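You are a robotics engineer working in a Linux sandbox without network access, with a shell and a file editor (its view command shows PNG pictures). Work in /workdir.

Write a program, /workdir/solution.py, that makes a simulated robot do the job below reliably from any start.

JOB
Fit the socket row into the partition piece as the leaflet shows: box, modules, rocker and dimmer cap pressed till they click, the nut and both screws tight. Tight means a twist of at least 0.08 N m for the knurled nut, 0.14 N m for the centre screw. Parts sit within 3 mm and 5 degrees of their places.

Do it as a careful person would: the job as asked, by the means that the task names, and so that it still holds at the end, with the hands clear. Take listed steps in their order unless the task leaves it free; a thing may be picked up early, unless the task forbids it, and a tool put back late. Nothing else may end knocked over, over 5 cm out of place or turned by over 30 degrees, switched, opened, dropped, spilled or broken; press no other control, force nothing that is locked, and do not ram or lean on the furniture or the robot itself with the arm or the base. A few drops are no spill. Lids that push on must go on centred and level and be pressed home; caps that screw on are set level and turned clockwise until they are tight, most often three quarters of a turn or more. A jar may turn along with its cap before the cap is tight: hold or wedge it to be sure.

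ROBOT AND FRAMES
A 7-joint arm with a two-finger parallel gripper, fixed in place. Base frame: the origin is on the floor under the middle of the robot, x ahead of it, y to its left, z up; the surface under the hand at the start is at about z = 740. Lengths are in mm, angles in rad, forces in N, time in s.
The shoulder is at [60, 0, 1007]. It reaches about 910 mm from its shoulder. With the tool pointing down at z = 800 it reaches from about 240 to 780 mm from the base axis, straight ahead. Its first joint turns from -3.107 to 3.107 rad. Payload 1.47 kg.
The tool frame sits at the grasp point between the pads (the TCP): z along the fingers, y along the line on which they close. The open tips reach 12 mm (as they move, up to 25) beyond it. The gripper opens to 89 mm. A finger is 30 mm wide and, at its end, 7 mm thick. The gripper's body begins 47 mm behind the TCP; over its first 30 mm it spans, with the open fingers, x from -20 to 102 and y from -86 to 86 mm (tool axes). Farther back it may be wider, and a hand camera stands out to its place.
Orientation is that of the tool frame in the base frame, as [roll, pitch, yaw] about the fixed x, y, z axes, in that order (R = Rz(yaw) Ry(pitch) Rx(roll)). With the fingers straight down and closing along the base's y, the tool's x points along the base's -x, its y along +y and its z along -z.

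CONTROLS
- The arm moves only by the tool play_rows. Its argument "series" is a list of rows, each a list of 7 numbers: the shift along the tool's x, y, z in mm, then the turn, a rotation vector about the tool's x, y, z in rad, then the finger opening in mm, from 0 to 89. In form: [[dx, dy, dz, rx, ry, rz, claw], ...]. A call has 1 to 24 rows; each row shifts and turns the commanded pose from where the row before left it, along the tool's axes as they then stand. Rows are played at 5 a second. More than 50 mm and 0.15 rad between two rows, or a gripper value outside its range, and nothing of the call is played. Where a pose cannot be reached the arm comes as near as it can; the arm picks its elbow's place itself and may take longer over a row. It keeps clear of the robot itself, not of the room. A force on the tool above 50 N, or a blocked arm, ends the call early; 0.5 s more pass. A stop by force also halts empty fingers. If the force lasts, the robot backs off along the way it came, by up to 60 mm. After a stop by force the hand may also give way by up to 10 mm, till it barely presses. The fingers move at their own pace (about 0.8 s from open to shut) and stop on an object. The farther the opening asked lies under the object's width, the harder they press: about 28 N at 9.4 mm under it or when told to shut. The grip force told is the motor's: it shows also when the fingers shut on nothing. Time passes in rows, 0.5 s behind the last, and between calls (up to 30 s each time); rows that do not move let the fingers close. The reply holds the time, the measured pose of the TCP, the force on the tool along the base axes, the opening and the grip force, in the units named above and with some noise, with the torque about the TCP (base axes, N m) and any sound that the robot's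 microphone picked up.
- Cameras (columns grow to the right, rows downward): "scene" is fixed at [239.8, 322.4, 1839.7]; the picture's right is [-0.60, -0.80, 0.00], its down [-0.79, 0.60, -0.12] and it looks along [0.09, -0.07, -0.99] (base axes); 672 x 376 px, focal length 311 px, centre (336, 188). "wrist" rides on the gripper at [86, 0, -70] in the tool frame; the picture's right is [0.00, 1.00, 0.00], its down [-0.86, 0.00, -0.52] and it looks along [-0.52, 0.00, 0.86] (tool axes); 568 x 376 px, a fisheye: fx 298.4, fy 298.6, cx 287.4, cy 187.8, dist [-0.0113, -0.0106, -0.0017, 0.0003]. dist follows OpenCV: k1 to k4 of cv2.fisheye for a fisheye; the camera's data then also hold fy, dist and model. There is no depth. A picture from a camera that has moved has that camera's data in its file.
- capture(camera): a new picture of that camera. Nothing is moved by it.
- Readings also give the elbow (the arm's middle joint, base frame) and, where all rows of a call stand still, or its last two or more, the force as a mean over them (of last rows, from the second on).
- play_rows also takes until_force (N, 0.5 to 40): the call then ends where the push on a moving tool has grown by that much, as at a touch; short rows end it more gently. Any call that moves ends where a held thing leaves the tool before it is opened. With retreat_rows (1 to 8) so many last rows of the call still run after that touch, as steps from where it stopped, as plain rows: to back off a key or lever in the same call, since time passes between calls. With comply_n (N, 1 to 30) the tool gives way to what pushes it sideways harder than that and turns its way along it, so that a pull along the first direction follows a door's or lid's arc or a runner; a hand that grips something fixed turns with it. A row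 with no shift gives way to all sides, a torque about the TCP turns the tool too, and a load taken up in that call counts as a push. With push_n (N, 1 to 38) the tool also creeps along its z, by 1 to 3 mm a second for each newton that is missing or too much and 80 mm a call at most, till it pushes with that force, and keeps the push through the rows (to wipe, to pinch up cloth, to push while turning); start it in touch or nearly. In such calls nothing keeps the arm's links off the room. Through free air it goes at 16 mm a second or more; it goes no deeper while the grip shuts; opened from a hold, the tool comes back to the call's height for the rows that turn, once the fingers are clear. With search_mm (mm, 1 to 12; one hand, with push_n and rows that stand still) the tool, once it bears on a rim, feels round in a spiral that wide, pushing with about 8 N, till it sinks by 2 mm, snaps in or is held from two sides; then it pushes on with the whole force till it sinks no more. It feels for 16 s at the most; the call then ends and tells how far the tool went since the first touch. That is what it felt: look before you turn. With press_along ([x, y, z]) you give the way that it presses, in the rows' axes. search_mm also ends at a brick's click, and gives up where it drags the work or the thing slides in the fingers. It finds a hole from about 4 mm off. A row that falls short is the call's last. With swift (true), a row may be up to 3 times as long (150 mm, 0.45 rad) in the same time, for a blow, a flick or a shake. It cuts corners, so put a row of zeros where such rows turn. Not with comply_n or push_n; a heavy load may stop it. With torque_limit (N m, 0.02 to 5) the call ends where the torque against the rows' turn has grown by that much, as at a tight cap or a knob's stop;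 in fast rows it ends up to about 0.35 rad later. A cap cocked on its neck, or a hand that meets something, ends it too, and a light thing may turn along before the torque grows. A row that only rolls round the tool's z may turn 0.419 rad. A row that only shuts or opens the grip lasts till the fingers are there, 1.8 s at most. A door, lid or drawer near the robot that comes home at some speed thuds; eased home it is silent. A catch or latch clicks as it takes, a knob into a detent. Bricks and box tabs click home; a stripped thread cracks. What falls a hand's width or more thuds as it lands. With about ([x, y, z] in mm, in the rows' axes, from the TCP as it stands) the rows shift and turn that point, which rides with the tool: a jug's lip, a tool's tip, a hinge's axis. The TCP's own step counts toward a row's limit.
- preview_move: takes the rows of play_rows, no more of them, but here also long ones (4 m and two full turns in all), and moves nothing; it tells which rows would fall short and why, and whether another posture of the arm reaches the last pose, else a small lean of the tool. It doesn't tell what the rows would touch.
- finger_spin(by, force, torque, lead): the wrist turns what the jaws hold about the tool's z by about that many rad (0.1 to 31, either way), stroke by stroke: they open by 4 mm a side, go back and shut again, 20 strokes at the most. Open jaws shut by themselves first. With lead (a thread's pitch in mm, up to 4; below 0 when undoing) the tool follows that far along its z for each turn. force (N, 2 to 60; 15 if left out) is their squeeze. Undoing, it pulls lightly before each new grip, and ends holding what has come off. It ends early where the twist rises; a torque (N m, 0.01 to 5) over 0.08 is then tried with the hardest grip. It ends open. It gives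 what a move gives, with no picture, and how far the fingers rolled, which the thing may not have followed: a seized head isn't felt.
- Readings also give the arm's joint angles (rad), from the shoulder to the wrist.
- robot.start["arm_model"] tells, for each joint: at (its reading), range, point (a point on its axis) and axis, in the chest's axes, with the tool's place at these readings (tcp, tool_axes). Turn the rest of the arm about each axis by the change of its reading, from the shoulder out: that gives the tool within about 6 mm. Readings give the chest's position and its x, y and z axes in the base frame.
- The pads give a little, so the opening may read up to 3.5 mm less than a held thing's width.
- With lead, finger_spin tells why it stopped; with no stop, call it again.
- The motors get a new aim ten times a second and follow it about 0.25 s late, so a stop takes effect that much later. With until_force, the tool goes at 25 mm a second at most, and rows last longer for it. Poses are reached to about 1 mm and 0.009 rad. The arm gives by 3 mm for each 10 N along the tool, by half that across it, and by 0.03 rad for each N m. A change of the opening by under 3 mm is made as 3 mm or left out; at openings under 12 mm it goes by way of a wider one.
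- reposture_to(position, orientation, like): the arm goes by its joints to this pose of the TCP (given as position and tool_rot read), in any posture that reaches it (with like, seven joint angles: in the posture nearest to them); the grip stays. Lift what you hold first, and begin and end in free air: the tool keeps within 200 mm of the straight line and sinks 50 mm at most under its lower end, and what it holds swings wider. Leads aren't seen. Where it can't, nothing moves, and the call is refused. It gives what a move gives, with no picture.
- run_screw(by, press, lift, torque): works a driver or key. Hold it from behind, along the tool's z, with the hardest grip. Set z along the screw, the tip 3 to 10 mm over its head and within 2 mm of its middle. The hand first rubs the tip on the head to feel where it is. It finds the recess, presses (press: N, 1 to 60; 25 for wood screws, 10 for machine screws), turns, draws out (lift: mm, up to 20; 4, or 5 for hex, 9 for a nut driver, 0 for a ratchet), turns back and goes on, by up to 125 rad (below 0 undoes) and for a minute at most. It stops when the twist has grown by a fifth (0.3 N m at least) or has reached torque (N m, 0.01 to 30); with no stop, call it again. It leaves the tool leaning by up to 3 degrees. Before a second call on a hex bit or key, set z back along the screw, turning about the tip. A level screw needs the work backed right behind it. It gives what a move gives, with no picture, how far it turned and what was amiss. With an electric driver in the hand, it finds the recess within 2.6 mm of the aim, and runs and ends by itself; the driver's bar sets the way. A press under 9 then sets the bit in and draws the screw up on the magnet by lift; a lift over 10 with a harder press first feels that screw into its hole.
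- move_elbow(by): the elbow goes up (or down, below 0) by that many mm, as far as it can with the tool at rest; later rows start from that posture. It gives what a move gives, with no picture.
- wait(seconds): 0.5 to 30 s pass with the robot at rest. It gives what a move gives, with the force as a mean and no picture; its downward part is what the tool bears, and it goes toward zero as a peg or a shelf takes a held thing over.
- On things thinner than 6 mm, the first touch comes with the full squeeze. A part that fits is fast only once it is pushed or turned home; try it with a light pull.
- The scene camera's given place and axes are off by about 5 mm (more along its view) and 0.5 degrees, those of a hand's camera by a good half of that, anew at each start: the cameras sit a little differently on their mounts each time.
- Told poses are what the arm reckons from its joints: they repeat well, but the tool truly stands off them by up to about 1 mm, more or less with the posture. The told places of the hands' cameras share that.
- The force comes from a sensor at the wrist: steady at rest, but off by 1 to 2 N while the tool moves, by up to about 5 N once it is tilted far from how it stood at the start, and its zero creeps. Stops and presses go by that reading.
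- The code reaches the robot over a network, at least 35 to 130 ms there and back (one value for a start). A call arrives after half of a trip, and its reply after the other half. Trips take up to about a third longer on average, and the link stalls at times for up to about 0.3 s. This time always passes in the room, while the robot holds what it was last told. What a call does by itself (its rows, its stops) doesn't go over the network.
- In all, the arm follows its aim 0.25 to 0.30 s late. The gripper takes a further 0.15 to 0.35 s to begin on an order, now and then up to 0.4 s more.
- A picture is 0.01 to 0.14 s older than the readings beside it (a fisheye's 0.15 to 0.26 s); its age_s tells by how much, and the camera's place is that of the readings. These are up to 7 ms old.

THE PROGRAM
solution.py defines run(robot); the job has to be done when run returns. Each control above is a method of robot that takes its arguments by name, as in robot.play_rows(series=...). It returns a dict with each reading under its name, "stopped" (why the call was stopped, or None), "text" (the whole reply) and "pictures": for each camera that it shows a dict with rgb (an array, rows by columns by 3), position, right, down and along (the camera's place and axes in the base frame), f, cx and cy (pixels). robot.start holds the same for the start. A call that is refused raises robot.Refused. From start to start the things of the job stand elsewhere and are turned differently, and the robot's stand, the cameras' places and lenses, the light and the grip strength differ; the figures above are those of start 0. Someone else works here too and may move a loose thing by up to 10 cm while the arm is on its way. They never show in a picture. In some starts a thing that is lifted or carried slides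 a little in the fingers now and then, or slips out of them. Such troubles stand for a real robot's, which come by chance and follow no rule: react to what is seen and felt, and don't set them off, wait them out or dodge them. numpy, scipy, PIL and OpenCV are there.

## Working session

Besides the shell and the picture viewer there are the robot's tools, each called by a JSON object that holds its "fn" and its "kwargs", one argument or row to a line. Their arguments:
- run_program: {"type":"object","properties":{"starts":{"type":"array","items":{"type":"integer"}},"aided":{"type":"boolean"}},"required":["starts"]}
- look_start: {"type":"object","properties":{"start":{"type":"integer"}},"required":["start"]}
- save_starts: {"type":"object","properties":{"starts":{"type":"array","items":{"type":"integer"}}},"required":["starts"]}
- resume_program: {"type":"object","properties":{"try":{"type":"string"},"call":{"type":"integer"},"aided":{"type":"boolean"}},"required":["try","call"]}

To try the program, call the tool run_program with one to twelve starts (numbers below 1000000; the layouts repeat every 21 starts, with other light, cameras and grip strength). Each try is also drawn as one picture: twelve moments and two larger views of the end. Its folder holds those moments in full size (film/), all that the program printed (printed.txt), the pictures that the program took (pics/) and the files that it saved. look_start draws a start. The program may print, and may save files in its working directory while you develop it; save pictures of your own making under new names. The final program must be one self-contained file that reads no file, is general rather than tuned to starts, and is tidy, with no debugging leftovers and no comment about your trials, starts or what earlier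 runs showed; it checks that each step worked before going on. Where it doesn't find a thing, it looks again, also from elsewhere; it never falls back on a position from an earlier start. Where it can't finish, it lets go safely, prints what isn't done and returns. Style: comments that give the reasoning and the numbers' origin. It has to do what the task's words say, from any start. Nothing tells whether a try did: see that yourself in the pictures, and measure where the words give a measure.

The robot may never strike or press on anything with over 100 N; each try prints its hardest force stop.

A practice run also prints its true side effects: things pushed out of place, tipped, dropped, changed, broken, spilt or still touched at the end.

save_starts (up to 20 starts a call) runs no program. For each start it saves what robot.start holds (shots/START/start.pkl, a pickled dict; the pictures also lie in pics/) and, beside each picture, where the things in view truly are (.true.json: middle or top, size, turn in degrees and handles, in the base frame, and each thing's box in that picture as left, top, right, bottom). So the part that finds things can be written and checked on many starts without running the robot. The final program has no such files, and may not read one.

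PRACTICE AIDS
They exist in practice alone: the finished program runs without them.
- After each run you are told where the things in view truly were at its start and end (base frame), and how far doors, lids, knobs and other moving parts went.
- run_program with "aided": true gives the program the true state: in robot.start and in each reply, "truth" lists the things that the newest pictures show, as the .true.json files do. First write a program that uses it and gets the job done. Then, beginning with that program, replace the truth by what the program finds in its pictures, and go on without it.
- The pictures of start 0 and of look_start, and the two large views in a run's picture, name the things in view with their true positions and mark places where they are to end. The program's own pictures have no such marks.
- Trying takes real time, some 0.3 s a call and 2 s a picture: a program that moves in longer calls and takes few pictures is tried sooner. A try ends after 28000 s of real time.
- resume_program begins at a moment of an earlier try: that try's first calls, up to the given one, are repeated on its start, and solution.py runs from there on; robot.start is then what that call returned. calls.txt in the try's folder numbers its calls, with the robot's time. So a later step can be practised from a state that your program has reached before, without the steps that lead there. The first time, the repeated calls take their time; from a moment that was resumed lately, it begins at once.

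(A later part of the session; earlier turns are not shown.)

```bash
cd /workdir && python3 dev/final.py && wc solution.py && awk 'length>135{print FILENAME": "FNR": "length}' solution.py; grep -nE "say\(|trace|keep\(|save\(|_N\[|truth|open\(|TROUBLE|start [0-9]|layout|trial|run [0-9]" solution.py; python3 -m pyflakes solution.py 2>&1 | head; python3 - <<'E'
import ast,re
s=open('/workdir/solution.py').read(); t=ast.parse(s)
names=set()
for n in ast.walk(t):
    if isinstance(n,(ast.FunctionDef,ast.ClassDef)): names.add(n.name)
    if isinstance(n,ast.Name) and isinstance(n.ctx,ast.Store): names.add(n.id)
    if isinstance(n,ast.Attribute) and isinstance(n.ctx,ast.Store): names.add(n.attr)
    if isinstance(n,ast.alias): names.add(n.asname or n.name)
for n in sorted(names):
    if len(re.findall(r'\b%s\b'%re.escape(n),s))<2: print('unused',n)
# unused locals
for f in ast.walk(t):
    if isinstance(f,ast.FunctionDef):
        st={n.id for n in ast.walk(f) if isinstance(n,ast.Name) and isinstance(n.ctx,ast.Store)}
        ld={n.id for n in ast.walk(f) if isinstance(n,ast.Name) and isinstance(n.ctx,ast.Load)}
        ar={a.arg for a in f.args.args}
        u=(st|ar)-ld-{'_','self'}
        if u: print(f.name,u)
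E
cat src/b_shapes.py
```

```text
  2305  16104 122674 solution.py
python3.13: No module named pyflakes


# ---------------------------------------------------------------- shapes
# Sizes were measured in close pictures. A part's frame has its origin under its middle and
# its x along the row. An edge sample is: point, tangent, and the depth of the face under the
# edge, given below 0 where the edge is rounded and shows only as an outline.

def stroke(a, b, count, drop=0.):
    a, b = np.array(a, float), np.array(b, float)
    share = 0.06 + 0.88 * (np.arange(count)[:, None] + 0.5) / count
    return np.c_[a + (b - a) * share, np.tile((b - a) / norm(b - a), (count, 1)), np.full(count, drop)]


def rectangle(length, width, z, x=0., y=0., drop=0., pitch=3.):
    corners = [(x + i * length / 2, y + j * width / 2, z) for i, j in ((-1, -1), (1, -1), (1, 1), (-1, 1))]
    return np.vstack([stroke(corners[i], corners[(i + 1) % 4], max(2, int((length, width)[i % 2] / pitch)), drop)
                      for i in range(4)])


def circle(diameter, z, x=0., y=0., drop=0.):
    a = np.linspace(0, 2 * np.pi, max(10, int(diameter * 1.3)), endpoint=False)
    return np.c_[x + diameter / 2 * np.cos(a), y + diameter / 2 * np.sin(a), 0 * a + z,
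                 -np.sin(a), np.cos(a), 0 * a, 0 * a + drop]


def walls(length, width, low, high):
    """A block's foot and its upright edges."""
    return np.vstack([rectangle(length, width, low)] + [stroke((x, y, low), (x, y, high), int((high - low) / 3))
                                                        for x in (-length / 2, length / 2) for y in (-width / 2, width / 2)])


def barrel(diameter, height):
    """Lines down a round part's side, every 15 degrees."""
    ends = diameter / 2 * np.exp(1j * np.arange(24) * np.pi / 12)
    return np.vstack([stroke((end.real, end.imag, 0), (end.real, end.imag, height), 10) for end in ends])


def hole(edges):
    """Outlines run with the material on their left, so a hole's runs the other way round."""
    return edges * (1, 1, 1, -1, -1, -1, 1)


def apply_edges(T, edges):
    return np.c_[apply(T, edges[:, :3]), edges[:, 3:6] @ T[:3, :3].T, edges[:, 6]]


def block(length, width, low, high, x=0., y=0.):
    """A solid is the matrix that takes the cube from -1 to 1 to it, so poses move it."""
    return pose((x, y, (low + high) / 2)) @ np.diag([length / 2, width / 2, (high - low) / 2, 1])


def beam(a, b, half):
    """A solid round the line from a to b."""
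    solid = pose((a + b) / 2, Rotation.align_vectors([b - a], [UP])[0].as_rotvec())
    return solid @ np.diag([half, half, norm(b - a) / 2 + half / 2, 1])


def clearance(A, B, enough=40.):
    """The least gap between two sets of solids, by separating axes; below 0 they overlap."""
    apart = A[:, None, :3, 3] - B[None, :, :3, 3]
    size = [np.linalg.norm(S[:, :3, :3], axis=(1, 2)) for S in (A, B)]
    i, j = np.nonzero(np.linalg.norm(apart, axis=2) < size[0][:, None] + size[1] + enough)
    if not len(i):
        return enough
    a, b = A[i, :3, :3].swapaxes(1, 2), B[j, :3, :3].swapaxes(1, 2)
    axes = np.concatenate([a, b, np.cross(a[:, :, None], b[:, None]).reshape(-1, 9, 3)], 1)
    lengths = np.linalg.norm(axes, axis=2)
    gaps = np.abs((axes * apart[i, j, None]).sum(2)) - np.abs(axes @ np.concatenate([a, b], 1).swapaxes(1, 2)).sum(2)
    return min(enough, np.where(lengths > 1e-3, gaps / (lengths + 1e-9), -1e3).max(1).min())


def lowest(solids):
    return (solids[:, 2, 3] - np.abs(solids[:, 2, :3]).sum(1)).min()


def hidden(eye, points, solids, grow=0.):
    """Which points have a solid between them and the eye."""
    if not len(solids):
        return np.zeros(len(points), bool)
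    half = np.linalg.norm(solids[:, :3, :3], axis=1)[:, None]
    axes = solids[:, :3, :3] / half
    start = (eye - solids[:, None, :3, 3]) @ axes
    ray = (points - eye) @ axes + 1e-9
    a, b = (-half - grow - start) / ray, (half + grow - start) / ray
    enter, leave = np.minimum(a, b).max(2), np.maximum(a, b).min(2)
    return ((enter < leave) & (leave > 0) & (enter < 1)).any(0)


def spots(xs, ys, z):
    return np.array([(x, y, z) for x in xs for y in ys], float)


class Shape:
    """tone is the colour at the points of face, as tone() gives it. slack is how many pixels an
    edge may be off: more on a bevel, which shows now one border, now the other. turn is the
    range of headings that look different. The edges below are sought only once it has tumbled."""

    def __init__(self, edges, solids, tone, face, below=(), slack=0.8, turn=(0, 180)):
        self.edges, self.solids, self.tone, self.face = np.vstack(edges), np.array(solids), np.array(tone), face
        self.slack, self.turn, self.round = slack, turn, turn == (0, 0)
        reach = np.abs(self.solids[:, :3, 3]) + np.abs(self.solids[:, :3, :3]).sum(2)
        self.length, self.width, self.height = reach.max(0) * (2, 2, 1)
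        self.tumbled = copy(self)
        self.tumbled.edges, self.tumbled.tumbled = np.vstack([*edges, *below]), self.tumbled
        self.tumbled.slack = max(slack, 1.1)
        self.tumbled.samples = len(self.tumbled.edges) - 220 * self.round      # of a barrel's 24 lines only two show
        if self.round:
            self.tumbled.face = face - self.height / 2 * UP

    def middle(self, T):
        return apply(T, self.height / 2 * UP)

    def showing(self, T, eye):
        """The edge samples that the part itself leaves in sight. Of the lines down a round
        part's side only those show that lie on its outline."""
        points = apply(T, self.edges[:, :3])
        shown = ~hidden(eye, points, T @ self.solids, -0.4)
        if self.round:
            ray, out = apply(inv(T), eye)[:2] - self.edges[:, :2], self.edges[:, :2]
            grazing = np.abs((ray * out).sum(1)) < np.sin(7.5 * DEG) * np.linalg.norm(ray, axis=1) * np.linalg.norm(out, axis=1)
            shown = np.where(self.edges[:, 5] > 0.99, grazing, shown)
        return shown


PITCH = 71.                                  # from one place of the row to the next
PLACES = (np.arange(4) - 1.5) * PITCH
BOARD = 62.5                                 # the partition's top over the bench
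SLOT = (282., 68.2)                          # its opening
PLATE, BLOCK_TOP, BLOCK = 28., 38., 46.      # a module's plate, and the block that stands on it
BUSH = 10.                                   # the threaded bush on the dimmer module
RIM = 45.                                    # the box's rim over its bottom
FRAME_TOP, LEDGE = 12., 7.                   # the frame's face, and the ledge that bears the covers
COVER, COVER_FLOOR = 55., 9.                 # a cover's side, and the floor that bears its screw
LEANING = pose(turn=(57 * DEG, 0, 0))        # the leaflet's slope
BIT, DRIVER = 6., 225.6                      # the driver's tip and top over the bench when it is in its block
HEAD, SHANK, SCREW = 9., 10.5, 15.           # a screw: width of the head, length under it and in all
# A screw's frame is that of one lying on head and tip, with the head over the origin and the
# tip toward -x. This is where its tip then is, with z up its axis.
SCREW_TIP = pose((0, 0, 4.8), (0, 76.5 * DEG, 0)) @ pose((0, 0, -12.5))
WHITE, RED = (-0.12, 0.27, 0.39), (0.87, 0.2, -0.7)


def module(tone, *edges, extra=()):
    """Under the plate hangs a body with a catch on two sides."""
    return Shape([rectangle(70, 70, PLATE), rectangle(BLOCK, BLOCK, PLATE), rectangle(42, 42, BLOCK_TOP, drop=-10),
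                  rectangle(5, 5, PLATE, y=30), rectangle(5, 5, PLATE, y=-30), *edges],
                 [block(70, 70, PLATE - 1.5, PLATE), block(38, 38, 0, PLATE), block(BLOCK, 12, 10, PLATE),
                  block(BLOCK, BLOCK, PLATE - 4, PLATE + 6), block(42, 42, PLATE, BLOCK_TOP), *extra],
                 tone, spots((-15, 15), (-15, 15), BLOCK_TOP),
                 [walls(38, 38, 0, PLATE - 4), rectangle(BLOCK, BLOCK, PLATE - 1.5), rectangle(70, 70, PLATE - 1.5),
                  rectangle(5, 5, PLATE - 1.5, y=30), rectangle(5, 5, PLATE - 1.5, y=-30)])


def corners(z, out=19):
    return spots((-out, out), (-out, out), z)


def cover(height, bore, edges, solids, tone, **options):
    """Underneath, a cover is a tray that goes over its module's block."""
    tray = [block(COVER, 3.5, 0, 6, y=s * 25.75) for s in (-1, 1)] + [block(3.5, COVER, 0, 6, x=s * 25.75) for s in (-1, 1)]
    below = [walls(COVER, COVER, 0, height), rectangle(48, 48, 0), rectangle(48, 48, 6)] + [circle(bore, 6)] * (bore > 0)
    return Shape(edges, [block(COVER, COVER, 6, COVER_FLOOR), *tray, *solids], tone, corners(height), below, **options)


SHAPES = {
    "partition": Shape(
        [rectangle(340, 150, BOARD, drop=12, pitch=6), hole(rectangle(*SLOT, BOARD, drop=12, pitch=6))]
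        + [circle(7.3, BOARD, x, y) for x in (-150, 0, 150) for y in (-60, 60)],
        [block(340, 41, BOARD - 12.5, BOARD, y=s * 54.6) for s in (-1, 1)]
        + [block(29, 150, BOARD - 12.5, BOARD, x=s * 155.5) for s in (-1, 1)]
        + [block(340, 34, 0, BOARD - 12.5, y=s * 57) for s in (-1, 1)],
        (-0.34, 0.19, 0.24), spots((-100, -50, 50, 100), (-55, 55), BOARD),
        [rectangle(340, 150, BOARD - 12.5, pitch=6), rectangle(*SLOT, BOARD - 12.5, pitch=6), walls(340, 148, 0, BOARD - 12.5)]),
    # The leaflet leans back from its front edge, which is its origin; the slab stands for its prop too.
    "leaflet": Shape(
        [apply_edges(LEANING, stroke(a, b, count)) for a, b, count in
         (((-210, 0, 0), (210, 0, 0), 30), ((210, 0, 0), (210, 30, 0), 15), ((-210, 30, 0), (-210, 0, 0), 15))],
        [LEANING @ block(420, 316, -60, 0, y=158), block(420, 90, 0, 160, y=150)],
        (-0.08, 0.2, 0), apply(LEANING, spots(range(-190, 191, 20), (8, 30, 60), 0)), slack=1.5, turn=(-35, 35)),
    # The driver as it stands in its block: the cross on its top and the black pads on two sides.
    "driver": Shape(
        [rectangle(12, 2.7, DRIVER, pitch=1.5), rectangle(2.7, 12, DRIVER, pitch=1.5)]
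        + [apply_edges(pose((0, s * 21.5, 163.7), (np.pi / 2, 0, 0)), rectangle(25.9, 64, 0, pitch=2)) for s in (-1, 1)],
        [block(42, 42, 120, DRIVER), block(26, 26, 92, 120), block(6, 6, BIT, 92)], RED, corners(DRIVER - 12, 11),
        [walls(40, 40, 120, DRIVER), rectangle(40, 40, DRIVER), stroke((0, 0, BIT), (0, 0, 92), 20)]),
    # The block is as brown as the bench, so it is told by the driver that stands in it.
    "tool block": Shape(
        [rectangle(70, 105, 70), rectangle(12, 2.7, DRIVER, pitch=1), rectangle(2.7, 12, DRIVER, pitch=1)],
        [block(70, 105, 0, 70)], RED, corners(DRIVER, 11), slack=1.5),
    "box": Shape(
        [rectangle(286.6, 73.2, RIM, pitch=4), rectangle(276.4, 62.8, RIM, pitch=4)]
        + [circle(20, 3, x) for x in PLACES],
        [block(280.4, 2, 0, RIM, y=s * 32.4) for s in (-1, 1)] + [block(2, 66.8, 0, RIM, x=s * 139.2) for s in (-1, 1)]
        + [block(286, 5, RIM - 1, RIM, y=s * 34) for s in (-1, 1)] + [block(5, 73, RIM - 1, RIM, x=s * 140.7) for s in (-1, 1)]
        + [block(280, 66, 0, 2)] + [block(2, 64, 0, RIM - 3, x=x) for x in (-PITCH, 0, PITCH)]
        + [block(7, 7, 0, RIM + 1, x, s * 30) for x in PLACES for s in (-1, 1)],
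        (0.77, -0.5, -0.87), spots(np.r_[PLACES - 18, PLACES + 18], (-12, 12), 3), [walls(280.4, 66.8, 0, RIM - 1)]),
    "frame": Shape(
        [rectangle(292.4, 79.4, FRAME_TOP, drop=-12, pitch=4)] + [rectangle(47, 47, LEDGE, x, pitch=4) for x in PLACES]
        + [hole(rectangle(56, 56, FRAME_TOP, x, drop=5, pitch=4)) for x in PLACES],
        [block(294, 12.5, 0, FRAME_TOP, y=s * 34.25) for s in (-1, 1)]
        + [block(15, 81, 0, FRAME_TOP, x=x) for x in (-PITCH, 0, PITCH)]
        + [block(12.5, 81, 0, FRAME_TOP, x=s * 140.75) for s in (-1, 1)]
        + [block(280, 5, 0, LEDGE, y=s * 26) for s in (-1, 1)] + [block(24, 56, 0, LEDGE, x=x) for x in (-PITCH, 0, PITCH)]
        + [block(5, 56, 0, LEDGE, x=s * 132.5) for s in (-1, 1)],
        WHITE, spots((-PITCH, 0, PITCH), (-20, 0, 20), FRAME_TOP),
        [walls(294, 81, 0, FRAME_TOP)] + [rectangle(47, 47, 0, x, pitch=4) for x in PLACES]),
    "dimmer module": module((-0.8, -0.3, -0.1), extra=[block(BUSH, BUSH, BLOCK_TOP, 48), block(6, 6, 48, 60)]),
    "data module": module((-0.6, 0.9, -0.55), rectangle(5, 5, BLOCK_TOP), rectangle(12, 12, BLOCK_TOP, 14),
                          rectangle(12, 12, BLOCK_TOP, -14)),
    "power module": module((-0.11, 0.27, -0.8), rectangle(5, 5, BLOCK_TOP), circle(6, BLOCK_TOP, 9.5),
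                           circle(6, BLOCK_TOP, -9.5)),
    "switch module": module((-0.13, 0.28, -0.08), rectangle(14, 24, BLOCK_TOP)),
    "socket cover": cover(
        15, 5.3, [rectangle(COVER, COVER, 15, drop=15), hole(circle(38.1, 15, drop=6)), circle(5.3, COVER_FLOOR),
                  circle(5, COVER_FLOOR, 9.5), circle(5, COVER_FLOOR, -9.5)],
        [block(COVER, 8, 6, 15, y=s * 23.5) for s in (-1, 1)] + [block(8, COVER, 6, 15, x=s * 23.5) for s in (-1, 1)], RED),
    "data cover": cover(
        14, 5.3, [rectangle(16.8, 53.8, 14, s * 18.3, drop=5) for s in (-1, 1)]
        + [rectangle(12, 12, 14, s * 18, pitch=2) for s in (-1, 1)] + [circle(5.3, COVER_FLOOR)],
        [block(17.5, COVER, 6, 14, s * 18.75) for s in (-1, 1)], (-0.24, 0.43, 0.13)),
    "dimmer cover": cover(9, 10.6, [rectangle(COVER, COVER, 9, drop=9), circle(10.6, 9)], [], WHITE, turn=(0, 90)),
    "rocker": cover(13.2, 0, [rectangle(54, 54, 13.2, drop=13), stroke((-27, 0, 14), (27, 0, 14), 18)],
                    [block(54, 54, 6, 13.2)], (-0.13, 0.29, 0.1), slack=2.),
    # The cap is black but for the disc on its top; of its outline only the foot is sharp.
    "cap": Shape([circle(25.8, 22), circle(35.7, 20.5, drop=-20), circle(36.4, 0)],
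                 [flat(0, 0, 0, a * DEG) @ block(35, 9.4, 0, 20.5) for a in range(0, 180, 30)] + [block(18, 18, 0, 22)],
                 (-0.03, 0.1, -0.7), circle(31, 22)[:, :3], [circle(28.5, 0), barrel(36.2, 20)], slack=1.2, turn=(0, 0)),
    "nut": Shape([circle(21, 9, drop=9), circle(12, 9)],
                 [flat(0, 0, 0, a * DEG) @ block(20.4, 5.4, 0, 9) for a in range(0, 180, 30)],
                 (0.05, -0.3, -0.1), circle(16.5, 9)[:, :3], [circle(21, 0), circle(12, 0), barrel(21, 9)], turn=(0, 0)),
    # A hand screwdriver and a wooden strip with two holes are only in the way.
    "hand driver": Shape([rectangle(62, 32, 22, x=-57), rectangle(90, 5.4, 15, x=50, pitch=5)],
                         [block(106, 34, 0, 22, x=-53), block(100, 6, 0, 15, x=50)],
                         (-0.08, 0.23, -0.7), spots((-75, -60, -45), (-4, 4), 28), slack=2.5, turn=(0, 360)),
    "strip": Shape([rectangle(22, 90, 14), circle(5.4, 14, y=22.5), circle(5.4, 14, y=-22.5)], [block(22, 90, 0, 14)],
                   (0.07, -0.13, 0.05), spots((-4, 4), (-34, 0, 34), 14), slack=1.5),
    "screw": Shape([circle(HEAD, 0)], [SCREW_TIP @ block(4.5, 4.5, 0, SHANK), SCREW_TIP @ block(HEAD, HEAD, SHANK, SCREW)],
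                   None, None),
}

# In the fingers a plain part may show no edge between its top and its near side, so its foot is
# sought too. From that close the dark line on the rocker has two edges.
HELD = {**SHAPES,
        "dimmer cover": cover(9, 10.6, [SHAPES["dimmer cover"].edges, rectangle(COVER, COVER, 0)], [], WHITE),
        "rocker": cover(13.2, 0, [rectangle(54, 54, 13.2, drop=-13), rectangle(COVER, COVER, 0)]
                        + [stroke((-26, y, 14), (26, y, 14), 12) for y in (-0.55, 0.55)],
                        [block(54, 54, 6, 13.2)], WHITE, slack=1.2)}


@lru_cache
def fingers(opening):
    """The fingers in the tool's frame. Their outline was felt against an edge: 7 mm thick at
    the tip, 14 up to 40 mm from it, then widening to the knuckle."""
    end = tip(opening)
    steps = (7, 0, 10), (14, 10, 40), (19, 40, 46), (26, 46, 52), (34, 52, 56), (43, 56, 75)
    return np.array([block(30, thick, end - far, end - near, y=side * (opening + thick) / 2)
                     for side in (-1, 1) for thick, near, far in steps])


@lru_cache
def hand_body(opening):
    """As the scene camera shows them: the fingers' links, the tapering body, the wrist's last
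    link, the camera and its stalk, and a small box on the back."""
    return np.array([block(30, opening + 90, -85, -47), block(46, 98, -75, -47), block(58, 98, -105, -75),
                     block(76, 98, -150, -105), block(90, 100, -250, -150), block(36, 26, -102, -62, x=89),
                     block(44, 10, -128, -90, x=56), block(26, 38, -120, -78, x=-43)])


def hand(opening):
    return np.concatenate([fingers(opening), hand_body(opening)])
```

```bash
cd /workdir && cat src/d_screw.py src/d_survey.py
```

```text
def brassness(rgb):
    """Brass gives back far less blue than the wood does, in light and shade alike."""
    return np.log((rgb[..., 0] + rgb[..., 1] + 12) / (2 * rgb[..., 2] + 12))


class ScrewFit:
    """A screw is too small and shiny for edges, so its outline is laid over its colour."""

    PARTS = [apply(SCREW_TIP, np.vstack([circle(width, z)[:, :3] for width, z in rings]))
             for rings in (((3.2, 0), (4.5, 0.8), (4.5, SHANK)), ((HEAD, SHANK), (HEAD, 14), (6.3, SCREW)))]

    def __init__(self, guess, view):
        self.view, self.pose, self.share = view, guess, 0.
        middle = apply(guess, (-4, 0, 3))
        if not view.sees(middle[None])[0]:
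            return
        self.scale = view.data["f"] / norm(middle - view.eye)
        self.half = int(14 * self.scale) + 3
        self.centre = np.round(view.project(middle))
        window = brassness(cv2.getRectSubPix(view.rgb, (2 * self.half + 1,) * 2, tuple(self.centre)))
        window = np.maximum(window - np.median(window), 0)
        self.contrast = np.sort(window.ravel())[-int(35 * self.scale ** 2):].mean()
        self.seen = np.clip(window / (0.6 * self.contrast + 1e-3), 0, 1)
        # The search starts on the colour's centre of mass, in every heading.
        weight = self.seen ** 3 + 1e-9
        pixel = np.array([(weight * index).sum() for index in np.indices(weight.shape)[::-1]]) / weight.sum()
        middle = view.ground(self.centre + pixel - self.half, middle[2])

        def place(x):
            return flat(middle[0] + x[0], middle[1] + x[1], guess[2, 3], x[2] / 8) @ pose((3, 0, 0))

        def mismatch(x):
            return -self.overlap(place(x))

        starts = [np.array([0, 0, 8 * yaw * DEG]) for yaw in range(0, 360, 15)]
        start = min(starts, key=mismatch)
        found = [minimize(mismatch, x, method="Nelder-Mead",
                          options=dict(initial_simplex=np.vstack([x, x + np.eye(3)]), xatol=0.03, fatol=1e-3))
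                 for x in (start, start + (0, 0, 8 * np.pi))]
        best = min(found, key=lambda result: result.fun)
        self.pose, self.share = place(best.x), -best.fun
        say('   screw fit', self.pose[:3, 3], yaw_of(self.pose) / DEG, [round(-r.fun, 3) for r in found], self.contrast)

    def overlap(self, T):
        size = 2 * self.half + 1
        canvas = np.zeros((4 * size, 4 * size), np.uint8)
        for part in self.PARTS:
            corners = (self.view.project(apply(T, part)) - self.centre + self.half + 0.375) * 64
            cv2.fillConvexPoly(canvas, cv2.convexHull(corners.astype(np.int32)), 255, shift=4)
        drawn = cv2.GaussianBlur(cv2.resize(canvas, (size, size), interpolation=cv2.INTER_AREA) / 255, (0, 0), 0.8)
        return 2 * (drawn * self.seen).sum() / ((drawn ** 2).sum() + (self.seen ** 2).sum() + 1e-6)

    def good(self):
        return self.share > 0.75 and self.contrast > 0.2


# ---------------------------------------------------------------- finding things

def tone(rgb, wood):
    """A colour against the bench's: log of red / green, of blue / green, and of green. That
    takes out the camera's colour cast and exposure."""
    red, green, blue = np.moveaxis(np.log((rgb + 10) / (wood + 10)), -1, 0)
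    return np.stack([red - green, blue - green, green], -1)


class Survey:
    """Pictures from above, laid over each other on a grid round a level pose. An edge falls on
    the same cell in all of them only when the grid is set at its height."""

    def __init__(self, views, frame, half, cell=1.5):
        self.views, self.frame, self.cell = views, frame, cell
        x, y = (np.arange(-size, size, cell) for size in half)
        self.corner, self.grid = np.array([x[0], y[0]]), np.stack([*np.meshgrid(x, y), np.zeros((len(y), len(x)))], -1)
        self.cover(())

    def cover(self, solids, outlines=()):
        """Leave out of the pictures what is known already: solids whole, and of things that may
        bear the one sought, which are given as shape and pose, the edges."""
        self.clear, self.spectra = [view.clear(solids) for view in self.views], {}
        for view in self.views:
            view.explain(outlines)

    def place(self, row, column, yaw=0.):
        return self.frame @ flat(*(self.corner + self.cell * np.array([column, row])), 0, yaw)

    def layers(self, height):
        """Each picture's pixels on the grid, with a weight that falls off with distance and slant."""
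        points = apply(self.frame, self.grid + height * UP)
        for view, clear in zip(self.views, self.clear):
            pixels = view.project(points)
            steep = (view.eye[2] - points[..., 2]) / np.linalg.norm(points - view.eye, axis=-1)
            yield view, pixels, (view.sample(pixels, clear) > 0.9) * np.maximum(steep - 0.5, 0) ** 2

    def spectrum(self, height):
        """Edges as complex numbers with twice their angle, so that dark-light and light-dark
        count alike. They saturate from a step of 5 grey levels a cell, above the wood's grain."""
        if height not in self.spectra:
            total, weights = 0, 0.01
            for view, pixels, weight in self.layers(height):
                image = view.sample(pixels)
                slope = cv2.Sobel(image, -1, 1, 0, scale=1 / 8) + 1j * cv2.Sobel(image, -1, 0, 1, scale=1 / 8)
                edge = (slope ** 2).mean(2)
                total, weights = total + weight * view.sample(pixels, view.new) * edge / (np.abs(edge) + 25), weights + weight
            self.spectra[height] = fft2((total / weights).astype(np.complex64))
        return self.spectra[height]

    def matches(self, shape, rest=np.eye(4), count=8, rises=(0,)):
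        """The poses where the most of a shape's edges are met, as it rests so on the grid or is
        raised from there. Each height costs a layer, so several rises get coarser layers."""
        edges = apply_edges(rest, shape.edges)
        edges = edges[shape.showing(rest, 5e3 * UP) & (np.abs(edges[:, 5]) < 0.8)]
        step = 3 if len(rises) == 1 else 10
        heights = np.round(edges[:, 2] / step) * step
        levels, counts = np.unique(heights, return_counts=True)
        levels = levels[np.argsort(-counts, kind="stable")[:6]]
        spectra = np.array([[self.spectrum(level + rise) for level in levels] for rise in rises])
        size, (layer, sample) = self.grid.shape[:2], np.nonzero(levels[:, None] == heights)
        best, best_yaw = np.full((len(rises), *size), -1.), np.zeros((len(rises), *size))
        first, last = shape.turn if rest[2, 2] > 0.999 else (0, 359)
        for yaw in np.arange(first * DEG, last * DEG + 1e-3, 2 * self.cell / np.linalg.norm(edges[sample, :2], axis=1).max()):
            turned = apply_edges(flat(0, 0, 0, yaw), edges[sample])
            columns, rows = np.round(turned[:, :2] / self.cell).astype(int).T
            pattern = np.zeros(spectra.shape[1:], np.complex64)
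            np.add.at(pattern, (layer, rows % size[0], columns % size[1]), -np.exp(2j * np.arctan2(turned[:, 4], turned[:, 3])))
            score = ifft2((spectra * fft2(pattern).conj()).sum(1)).real / len(sample)
            best, best_yaw = np.maximum(best, score), np.where(score > best, yaw, best_yaw)
        for _ in range(count):
            index, row, column = peak = np.unravel_index(best.argmax(), best.shape)
            yield best[peak], raised(self.place(row, column, best_yaw[peak]) @ rest, rises[index])
            near = int(max(12, shape.width / 3 * (len(rises) > 1)) / self.cell)
            best[:, max(0, row - near):row + near + 1, max(0, column - near):column + near + 1] = -1

    def tone_at(self, points):
        """The colour at some points; the median over the pictures sets glare aside."""
        tones = []
        for view, clear in zip(self.views, self.clear):
            pixels = view.project(points)[None]
            shown = view.sample(pixels, clear)[0] > 0.9
            if shown.mean() > 0.6 and norm((points.mean(0) - view.eye)[:2]) < 1.1 * (view.eye[2] - points[0, 2]):
                tones.append(np.median(tone(view.sample(pixels)[0, shown], view.wood), 0))
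        return np.median(tones, 0) if tones else np.full(3, 9.)

    def off_colour(self, shape, T):
        """Glare and shade change the brightness most, and strong colours more than pale ones."""
        return norm((self.tone_at(apply(T, shape.face)) - shape.tone) * (1, 1, 0.25)) / (0.3 + norm(shape.tone[:2]))

    def nearest(self, T):
        return sorted(self.views, key=lambda view: norm((view.eye - T[:3, 3]) * (1, 1, 0.5)))[:4]

    def find(self, name, blockers=(), least=0.1):
        """Where a thing stands on the bench, or None. Edges propose places and the colour picks among them."""
        shape = SHAPES[name]
        merit, T = max(((score - self.off_colour(shape, T), T) for score, T in self.matches(shape)), key=lambda pair: pair[0])
        fit = Fit(shape, T, self.nearest(T), LYING, 4 * shape.slack + 1, blockers)
        say('find', name, 'merit %.2f' % merit, 'share %.2f' % fit.share, fit.count)
        return squared(shape, fit, self.nearest(T), blockers) if merit > least and fit.good(0.45) else None

    def tumbled_matches(self, shape, step):
        """Scores and poses for rolls so many degrees apart and at all heights, the likeliest
        first. A long part cannot rise much at one end; a square one's other leans repeat these."""
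        pitches = (0,) if shape.round else (0, -22, 22) if shape.length == shape.width else range(-18, 19, 6)
        found = []
        for roll, pitch in product(np.arange(0, 181, step), pitches):
            rest = pose(turn=(0, pitch * DEG, 0)) @ pose(turn=(roll * DEG, 0, 0))
            rest = raised(rest, -lowest(rest @ shape.solids))
            found += [(score - 0.5 * self.off_colour(shape, T), T) for score, T in self.matches(shape, rest, 10, range(0, 90, 10))]
        return sorted(found, key=lambda pair: -pair[0])

    def brass_spots(self, height=3):
        """Places of brassy spots as small as a screw, the plainest first. What is brassy over more
        than 16 mm counts against a spot, for the orange box is so too and may have been moved."""
        total, weights = 0, 1e-4
        for view, pixels, weight in self.layers(height):
            brass = np.maximum(brassness(view.sample(pixels)) - brassness(view.wood), 0)
            brass = cv2.GaussianBlur(brass.astype(np.float32), (0, 0), 2 / self.cell)
            wide = cv2.morphologyEx(brass, cv2.MORPH_OPEN, np.ones((int(16 / self.cell),) * 2))
            total, weights = total + weight * (brass - 2 * wide), weights + weight
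        spot = (total / weights).astype(np.float32)
        # A screw gives 0.35 to 0.65 where it is in full view.
        while spot.max() > 0.12:
            row, column = np.unravel_index(spot.argmax(), spot.shape)
            say('brass spot', spot.max(), self.corner + self.cell * np.array([column, row]))
            yield self.place(row, column)
            cv2.circle(spot, (int(column), int(row)), int(12 / self.cell), 0, -1)


class Search:
    """Looks for a part that may have landed on any side and on anything. known holds the shape
    and pose of what may bear it; of those, the fixed solids cannot have given way."""

    def __init__(self, shape, level, known, fixed):
        self.shape, self.level, self.known = shape.tumbled, level, known
        self.solids = np.concatenate([T @ other.solids for other, T in known])
        # Thin pins may stick through a part's hole.
        self.fixed = fixed[np.median(np.linalg.norm(fixed[:, :3, :3], axis=1), axis=1) > 5.5]

    def survey(self, views, frame, half, cell):
        """The leaflet's drawings are left out, since they show the parts too."""
        survey = Survey(views, frame, half, cell)
        survey.cover([solid for other, T in self.known if other is SHAPES["leaflet"] for solid in T @ other.solids], self.known)
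        return survey

    def matches(self, survey, step):
        return (T for _, T in survey.tumbled_matches(self.shape, step) if clearance(T @ self.shape.solids, self.fixed) > -12)

    def places(self, views, frame, half):
        """The poses of the best matches, one for each place. From afar the place is surer than the lean."""
        found = []
        for T in self.matches(self.survey(views, frame, half, np.clip(self.shape.length / 25, 1.5, 3.5)), 30):
            if all(norm((self.shape.middle(T) - self.shape.middle(other))[:2]) > 30 for other in found):
                found.append(T)
                yield T

    def best(self, views, place):
        """The best fit near a place."""
        length = self.shape.length
        frame = flat(*self.shape.middle(place)[:2], self.level)
        survey = self.survey(views, frame, (min(0.9 * length, 0.5 * length + 45) + 20,) * 2, np.clip(length / 35, 0.8, 3.5))
        guesses = [place, *islice(self.matches(survey, 15), 20)]
        fits = sorted((self.judged(survey, T, 7.) for T in guesses), key=lambda fit: -fit.merit)
        return max((self.polished(survey, fit.pose) for fit in fits[:3]), key=lambda fit: fit.merit)

    def judged(self, survey, guess, reach):
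        fit = Fit(self.shape, guess, survey.nearest(guess), TUMBLED, reach, self.fixed)
        own = fit.pose @ self.shape.solids
        floats = min(clearance(own, self.solids), lowest(own) - self.level)
        sunk = -min(clearance(own, self.fixed), lowest(own) - self.level)
        # Grain and stray edges give a strength of 0.2 anywhere; more samples above that tell more.
        evidence = (fit.strength - 0.2) * np.sqrt(fit.count / (2 * self.shape.samples))
        fit.merit = evidence - 0.2 * survey.off_colour(self.shape, fit.pose) - 0.02 * max(floats - 1, sunk - 1, 0)
        return fit

    def polished(self, survey, guess):
        """Close parallel edges catch a fit, so it is shaken: tipped, raised and turned over."""
        fit, height = self.judged(survey, guess, 5.), self.shape.height
        shakes = [pose(turn=sign * 0.12 * axis) for sign in (-1, 1) for axis in np.eye(3)[:2]] + [pose(5 * UP), pose(-5 * UP)]
        for _ in range(3):
            before, middle = fit.merit, pose(self.shape.middle(fit.pose))
            guesses = [middle @ shake @ inv(middle) @ fit.pose for shake in shakes]
            guesses += [fit.pose @ pose((0, 0, height), (np.pi, 0, 0)), fit.pose @ flat(0, 0, 0, np.pi / 2)]
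            fit = max([fit] + [self.judged(survey, guess, 4.) for guess in guesses], key=lambda fit: fit.merit)
            if fit.merit < before + 0.01:
                break
        return fit


def squared(shape, fit, views, blockers):
    """Of a module's or cover's fit and that of it turned by a quarter, the pose of the better."""
    if shape.length == shape.width > 50 and shape.turn[1] == 180 and upright(fit.pose):
        other = Fit(shape, fit.pose @ flat(0, 0, 0, np.pi / 2), views, LYING / 100, 2., blockers)
        say('   squared', fit.strength, other.strength)
        fit = other if other.strength > fit.strength + 0.003 else fit
    return fit.pose
```

```bash
cd /workdir && cp -r src src_073 && cp solution.py final_073.py; sed -n '/def attempt/,$p' solution.py; head -22 solution.py
```

```text
    def attempt(self, step, *arguments, tries=4):
        """Try a step till it works. Gives None then, else the last trouble."""
        self.arm.heard = ""
        for _ in range(tries):
            try:
                step(*arguments)
                return None
            except FAULTS as error:
                trouble = error
            for _ in range(3):
                with suppress(*FAULTS):
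                    self.recover()
                    break
            else:
                break
        return trouble

    def steps(self):
        """The leaflet's steps in its order."""
        def fit(*names):
            return [(f"the {name}", self.fit_nut if name == "nut" else self.fit_part, name) for name in names]

        return [("finding the parts", self.explore), ("clearing the opening", self.clear_opening),
                *fit("box", "power module", "data module", "switch module", "dimmer module", "frame",
                     "socket cover", "data cover"),
                ("the data cover's screw", self.stand_screw, SCREWS[0], PLACES[1]),
                ("the socket cover's screw", self.stand_screw, SCREWS[1], PLACES[0]),
                ("tightening the screws", self.tighten_screws), *fit("rocker", "dimmer cover", "nut", "cap")]


def run(robot):
    job = Job(robot)
    steps = job.steps()
    for index, (_, *step) in enumerate(steps):
        trouble = job.attempt(*step)
        if trouble:
            job.give_up()
            print(f"Stopped: {trouble}. Not done: {', '.join(what for what, *_ in steps[index:])}.")
            return
    print("The socket row is fitted.")
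"""Fits the four-way socket row into the partition piece, in the leaflet's order.

The parts are found by their edges and colours in wrist pictures, and measured again in the fingers.
They are lowered by touch, pressed till they are heard to click, and turned till the twist is reached.
A step that fails is tried again after what has moved or fallen has been looked for.
"""

import heapq
from contextlib import suppress
from copy import copy
from functools import lru_cache
from itertools import islice, product

import cv2
import numpy as np
from scipy.fft import fft2, ifft2
from scipy.optimize import minimize
from scipy.spatial.transform import Rotation

UP = np.array([0., 0., 1.])
DEG = np.pi / 180
```

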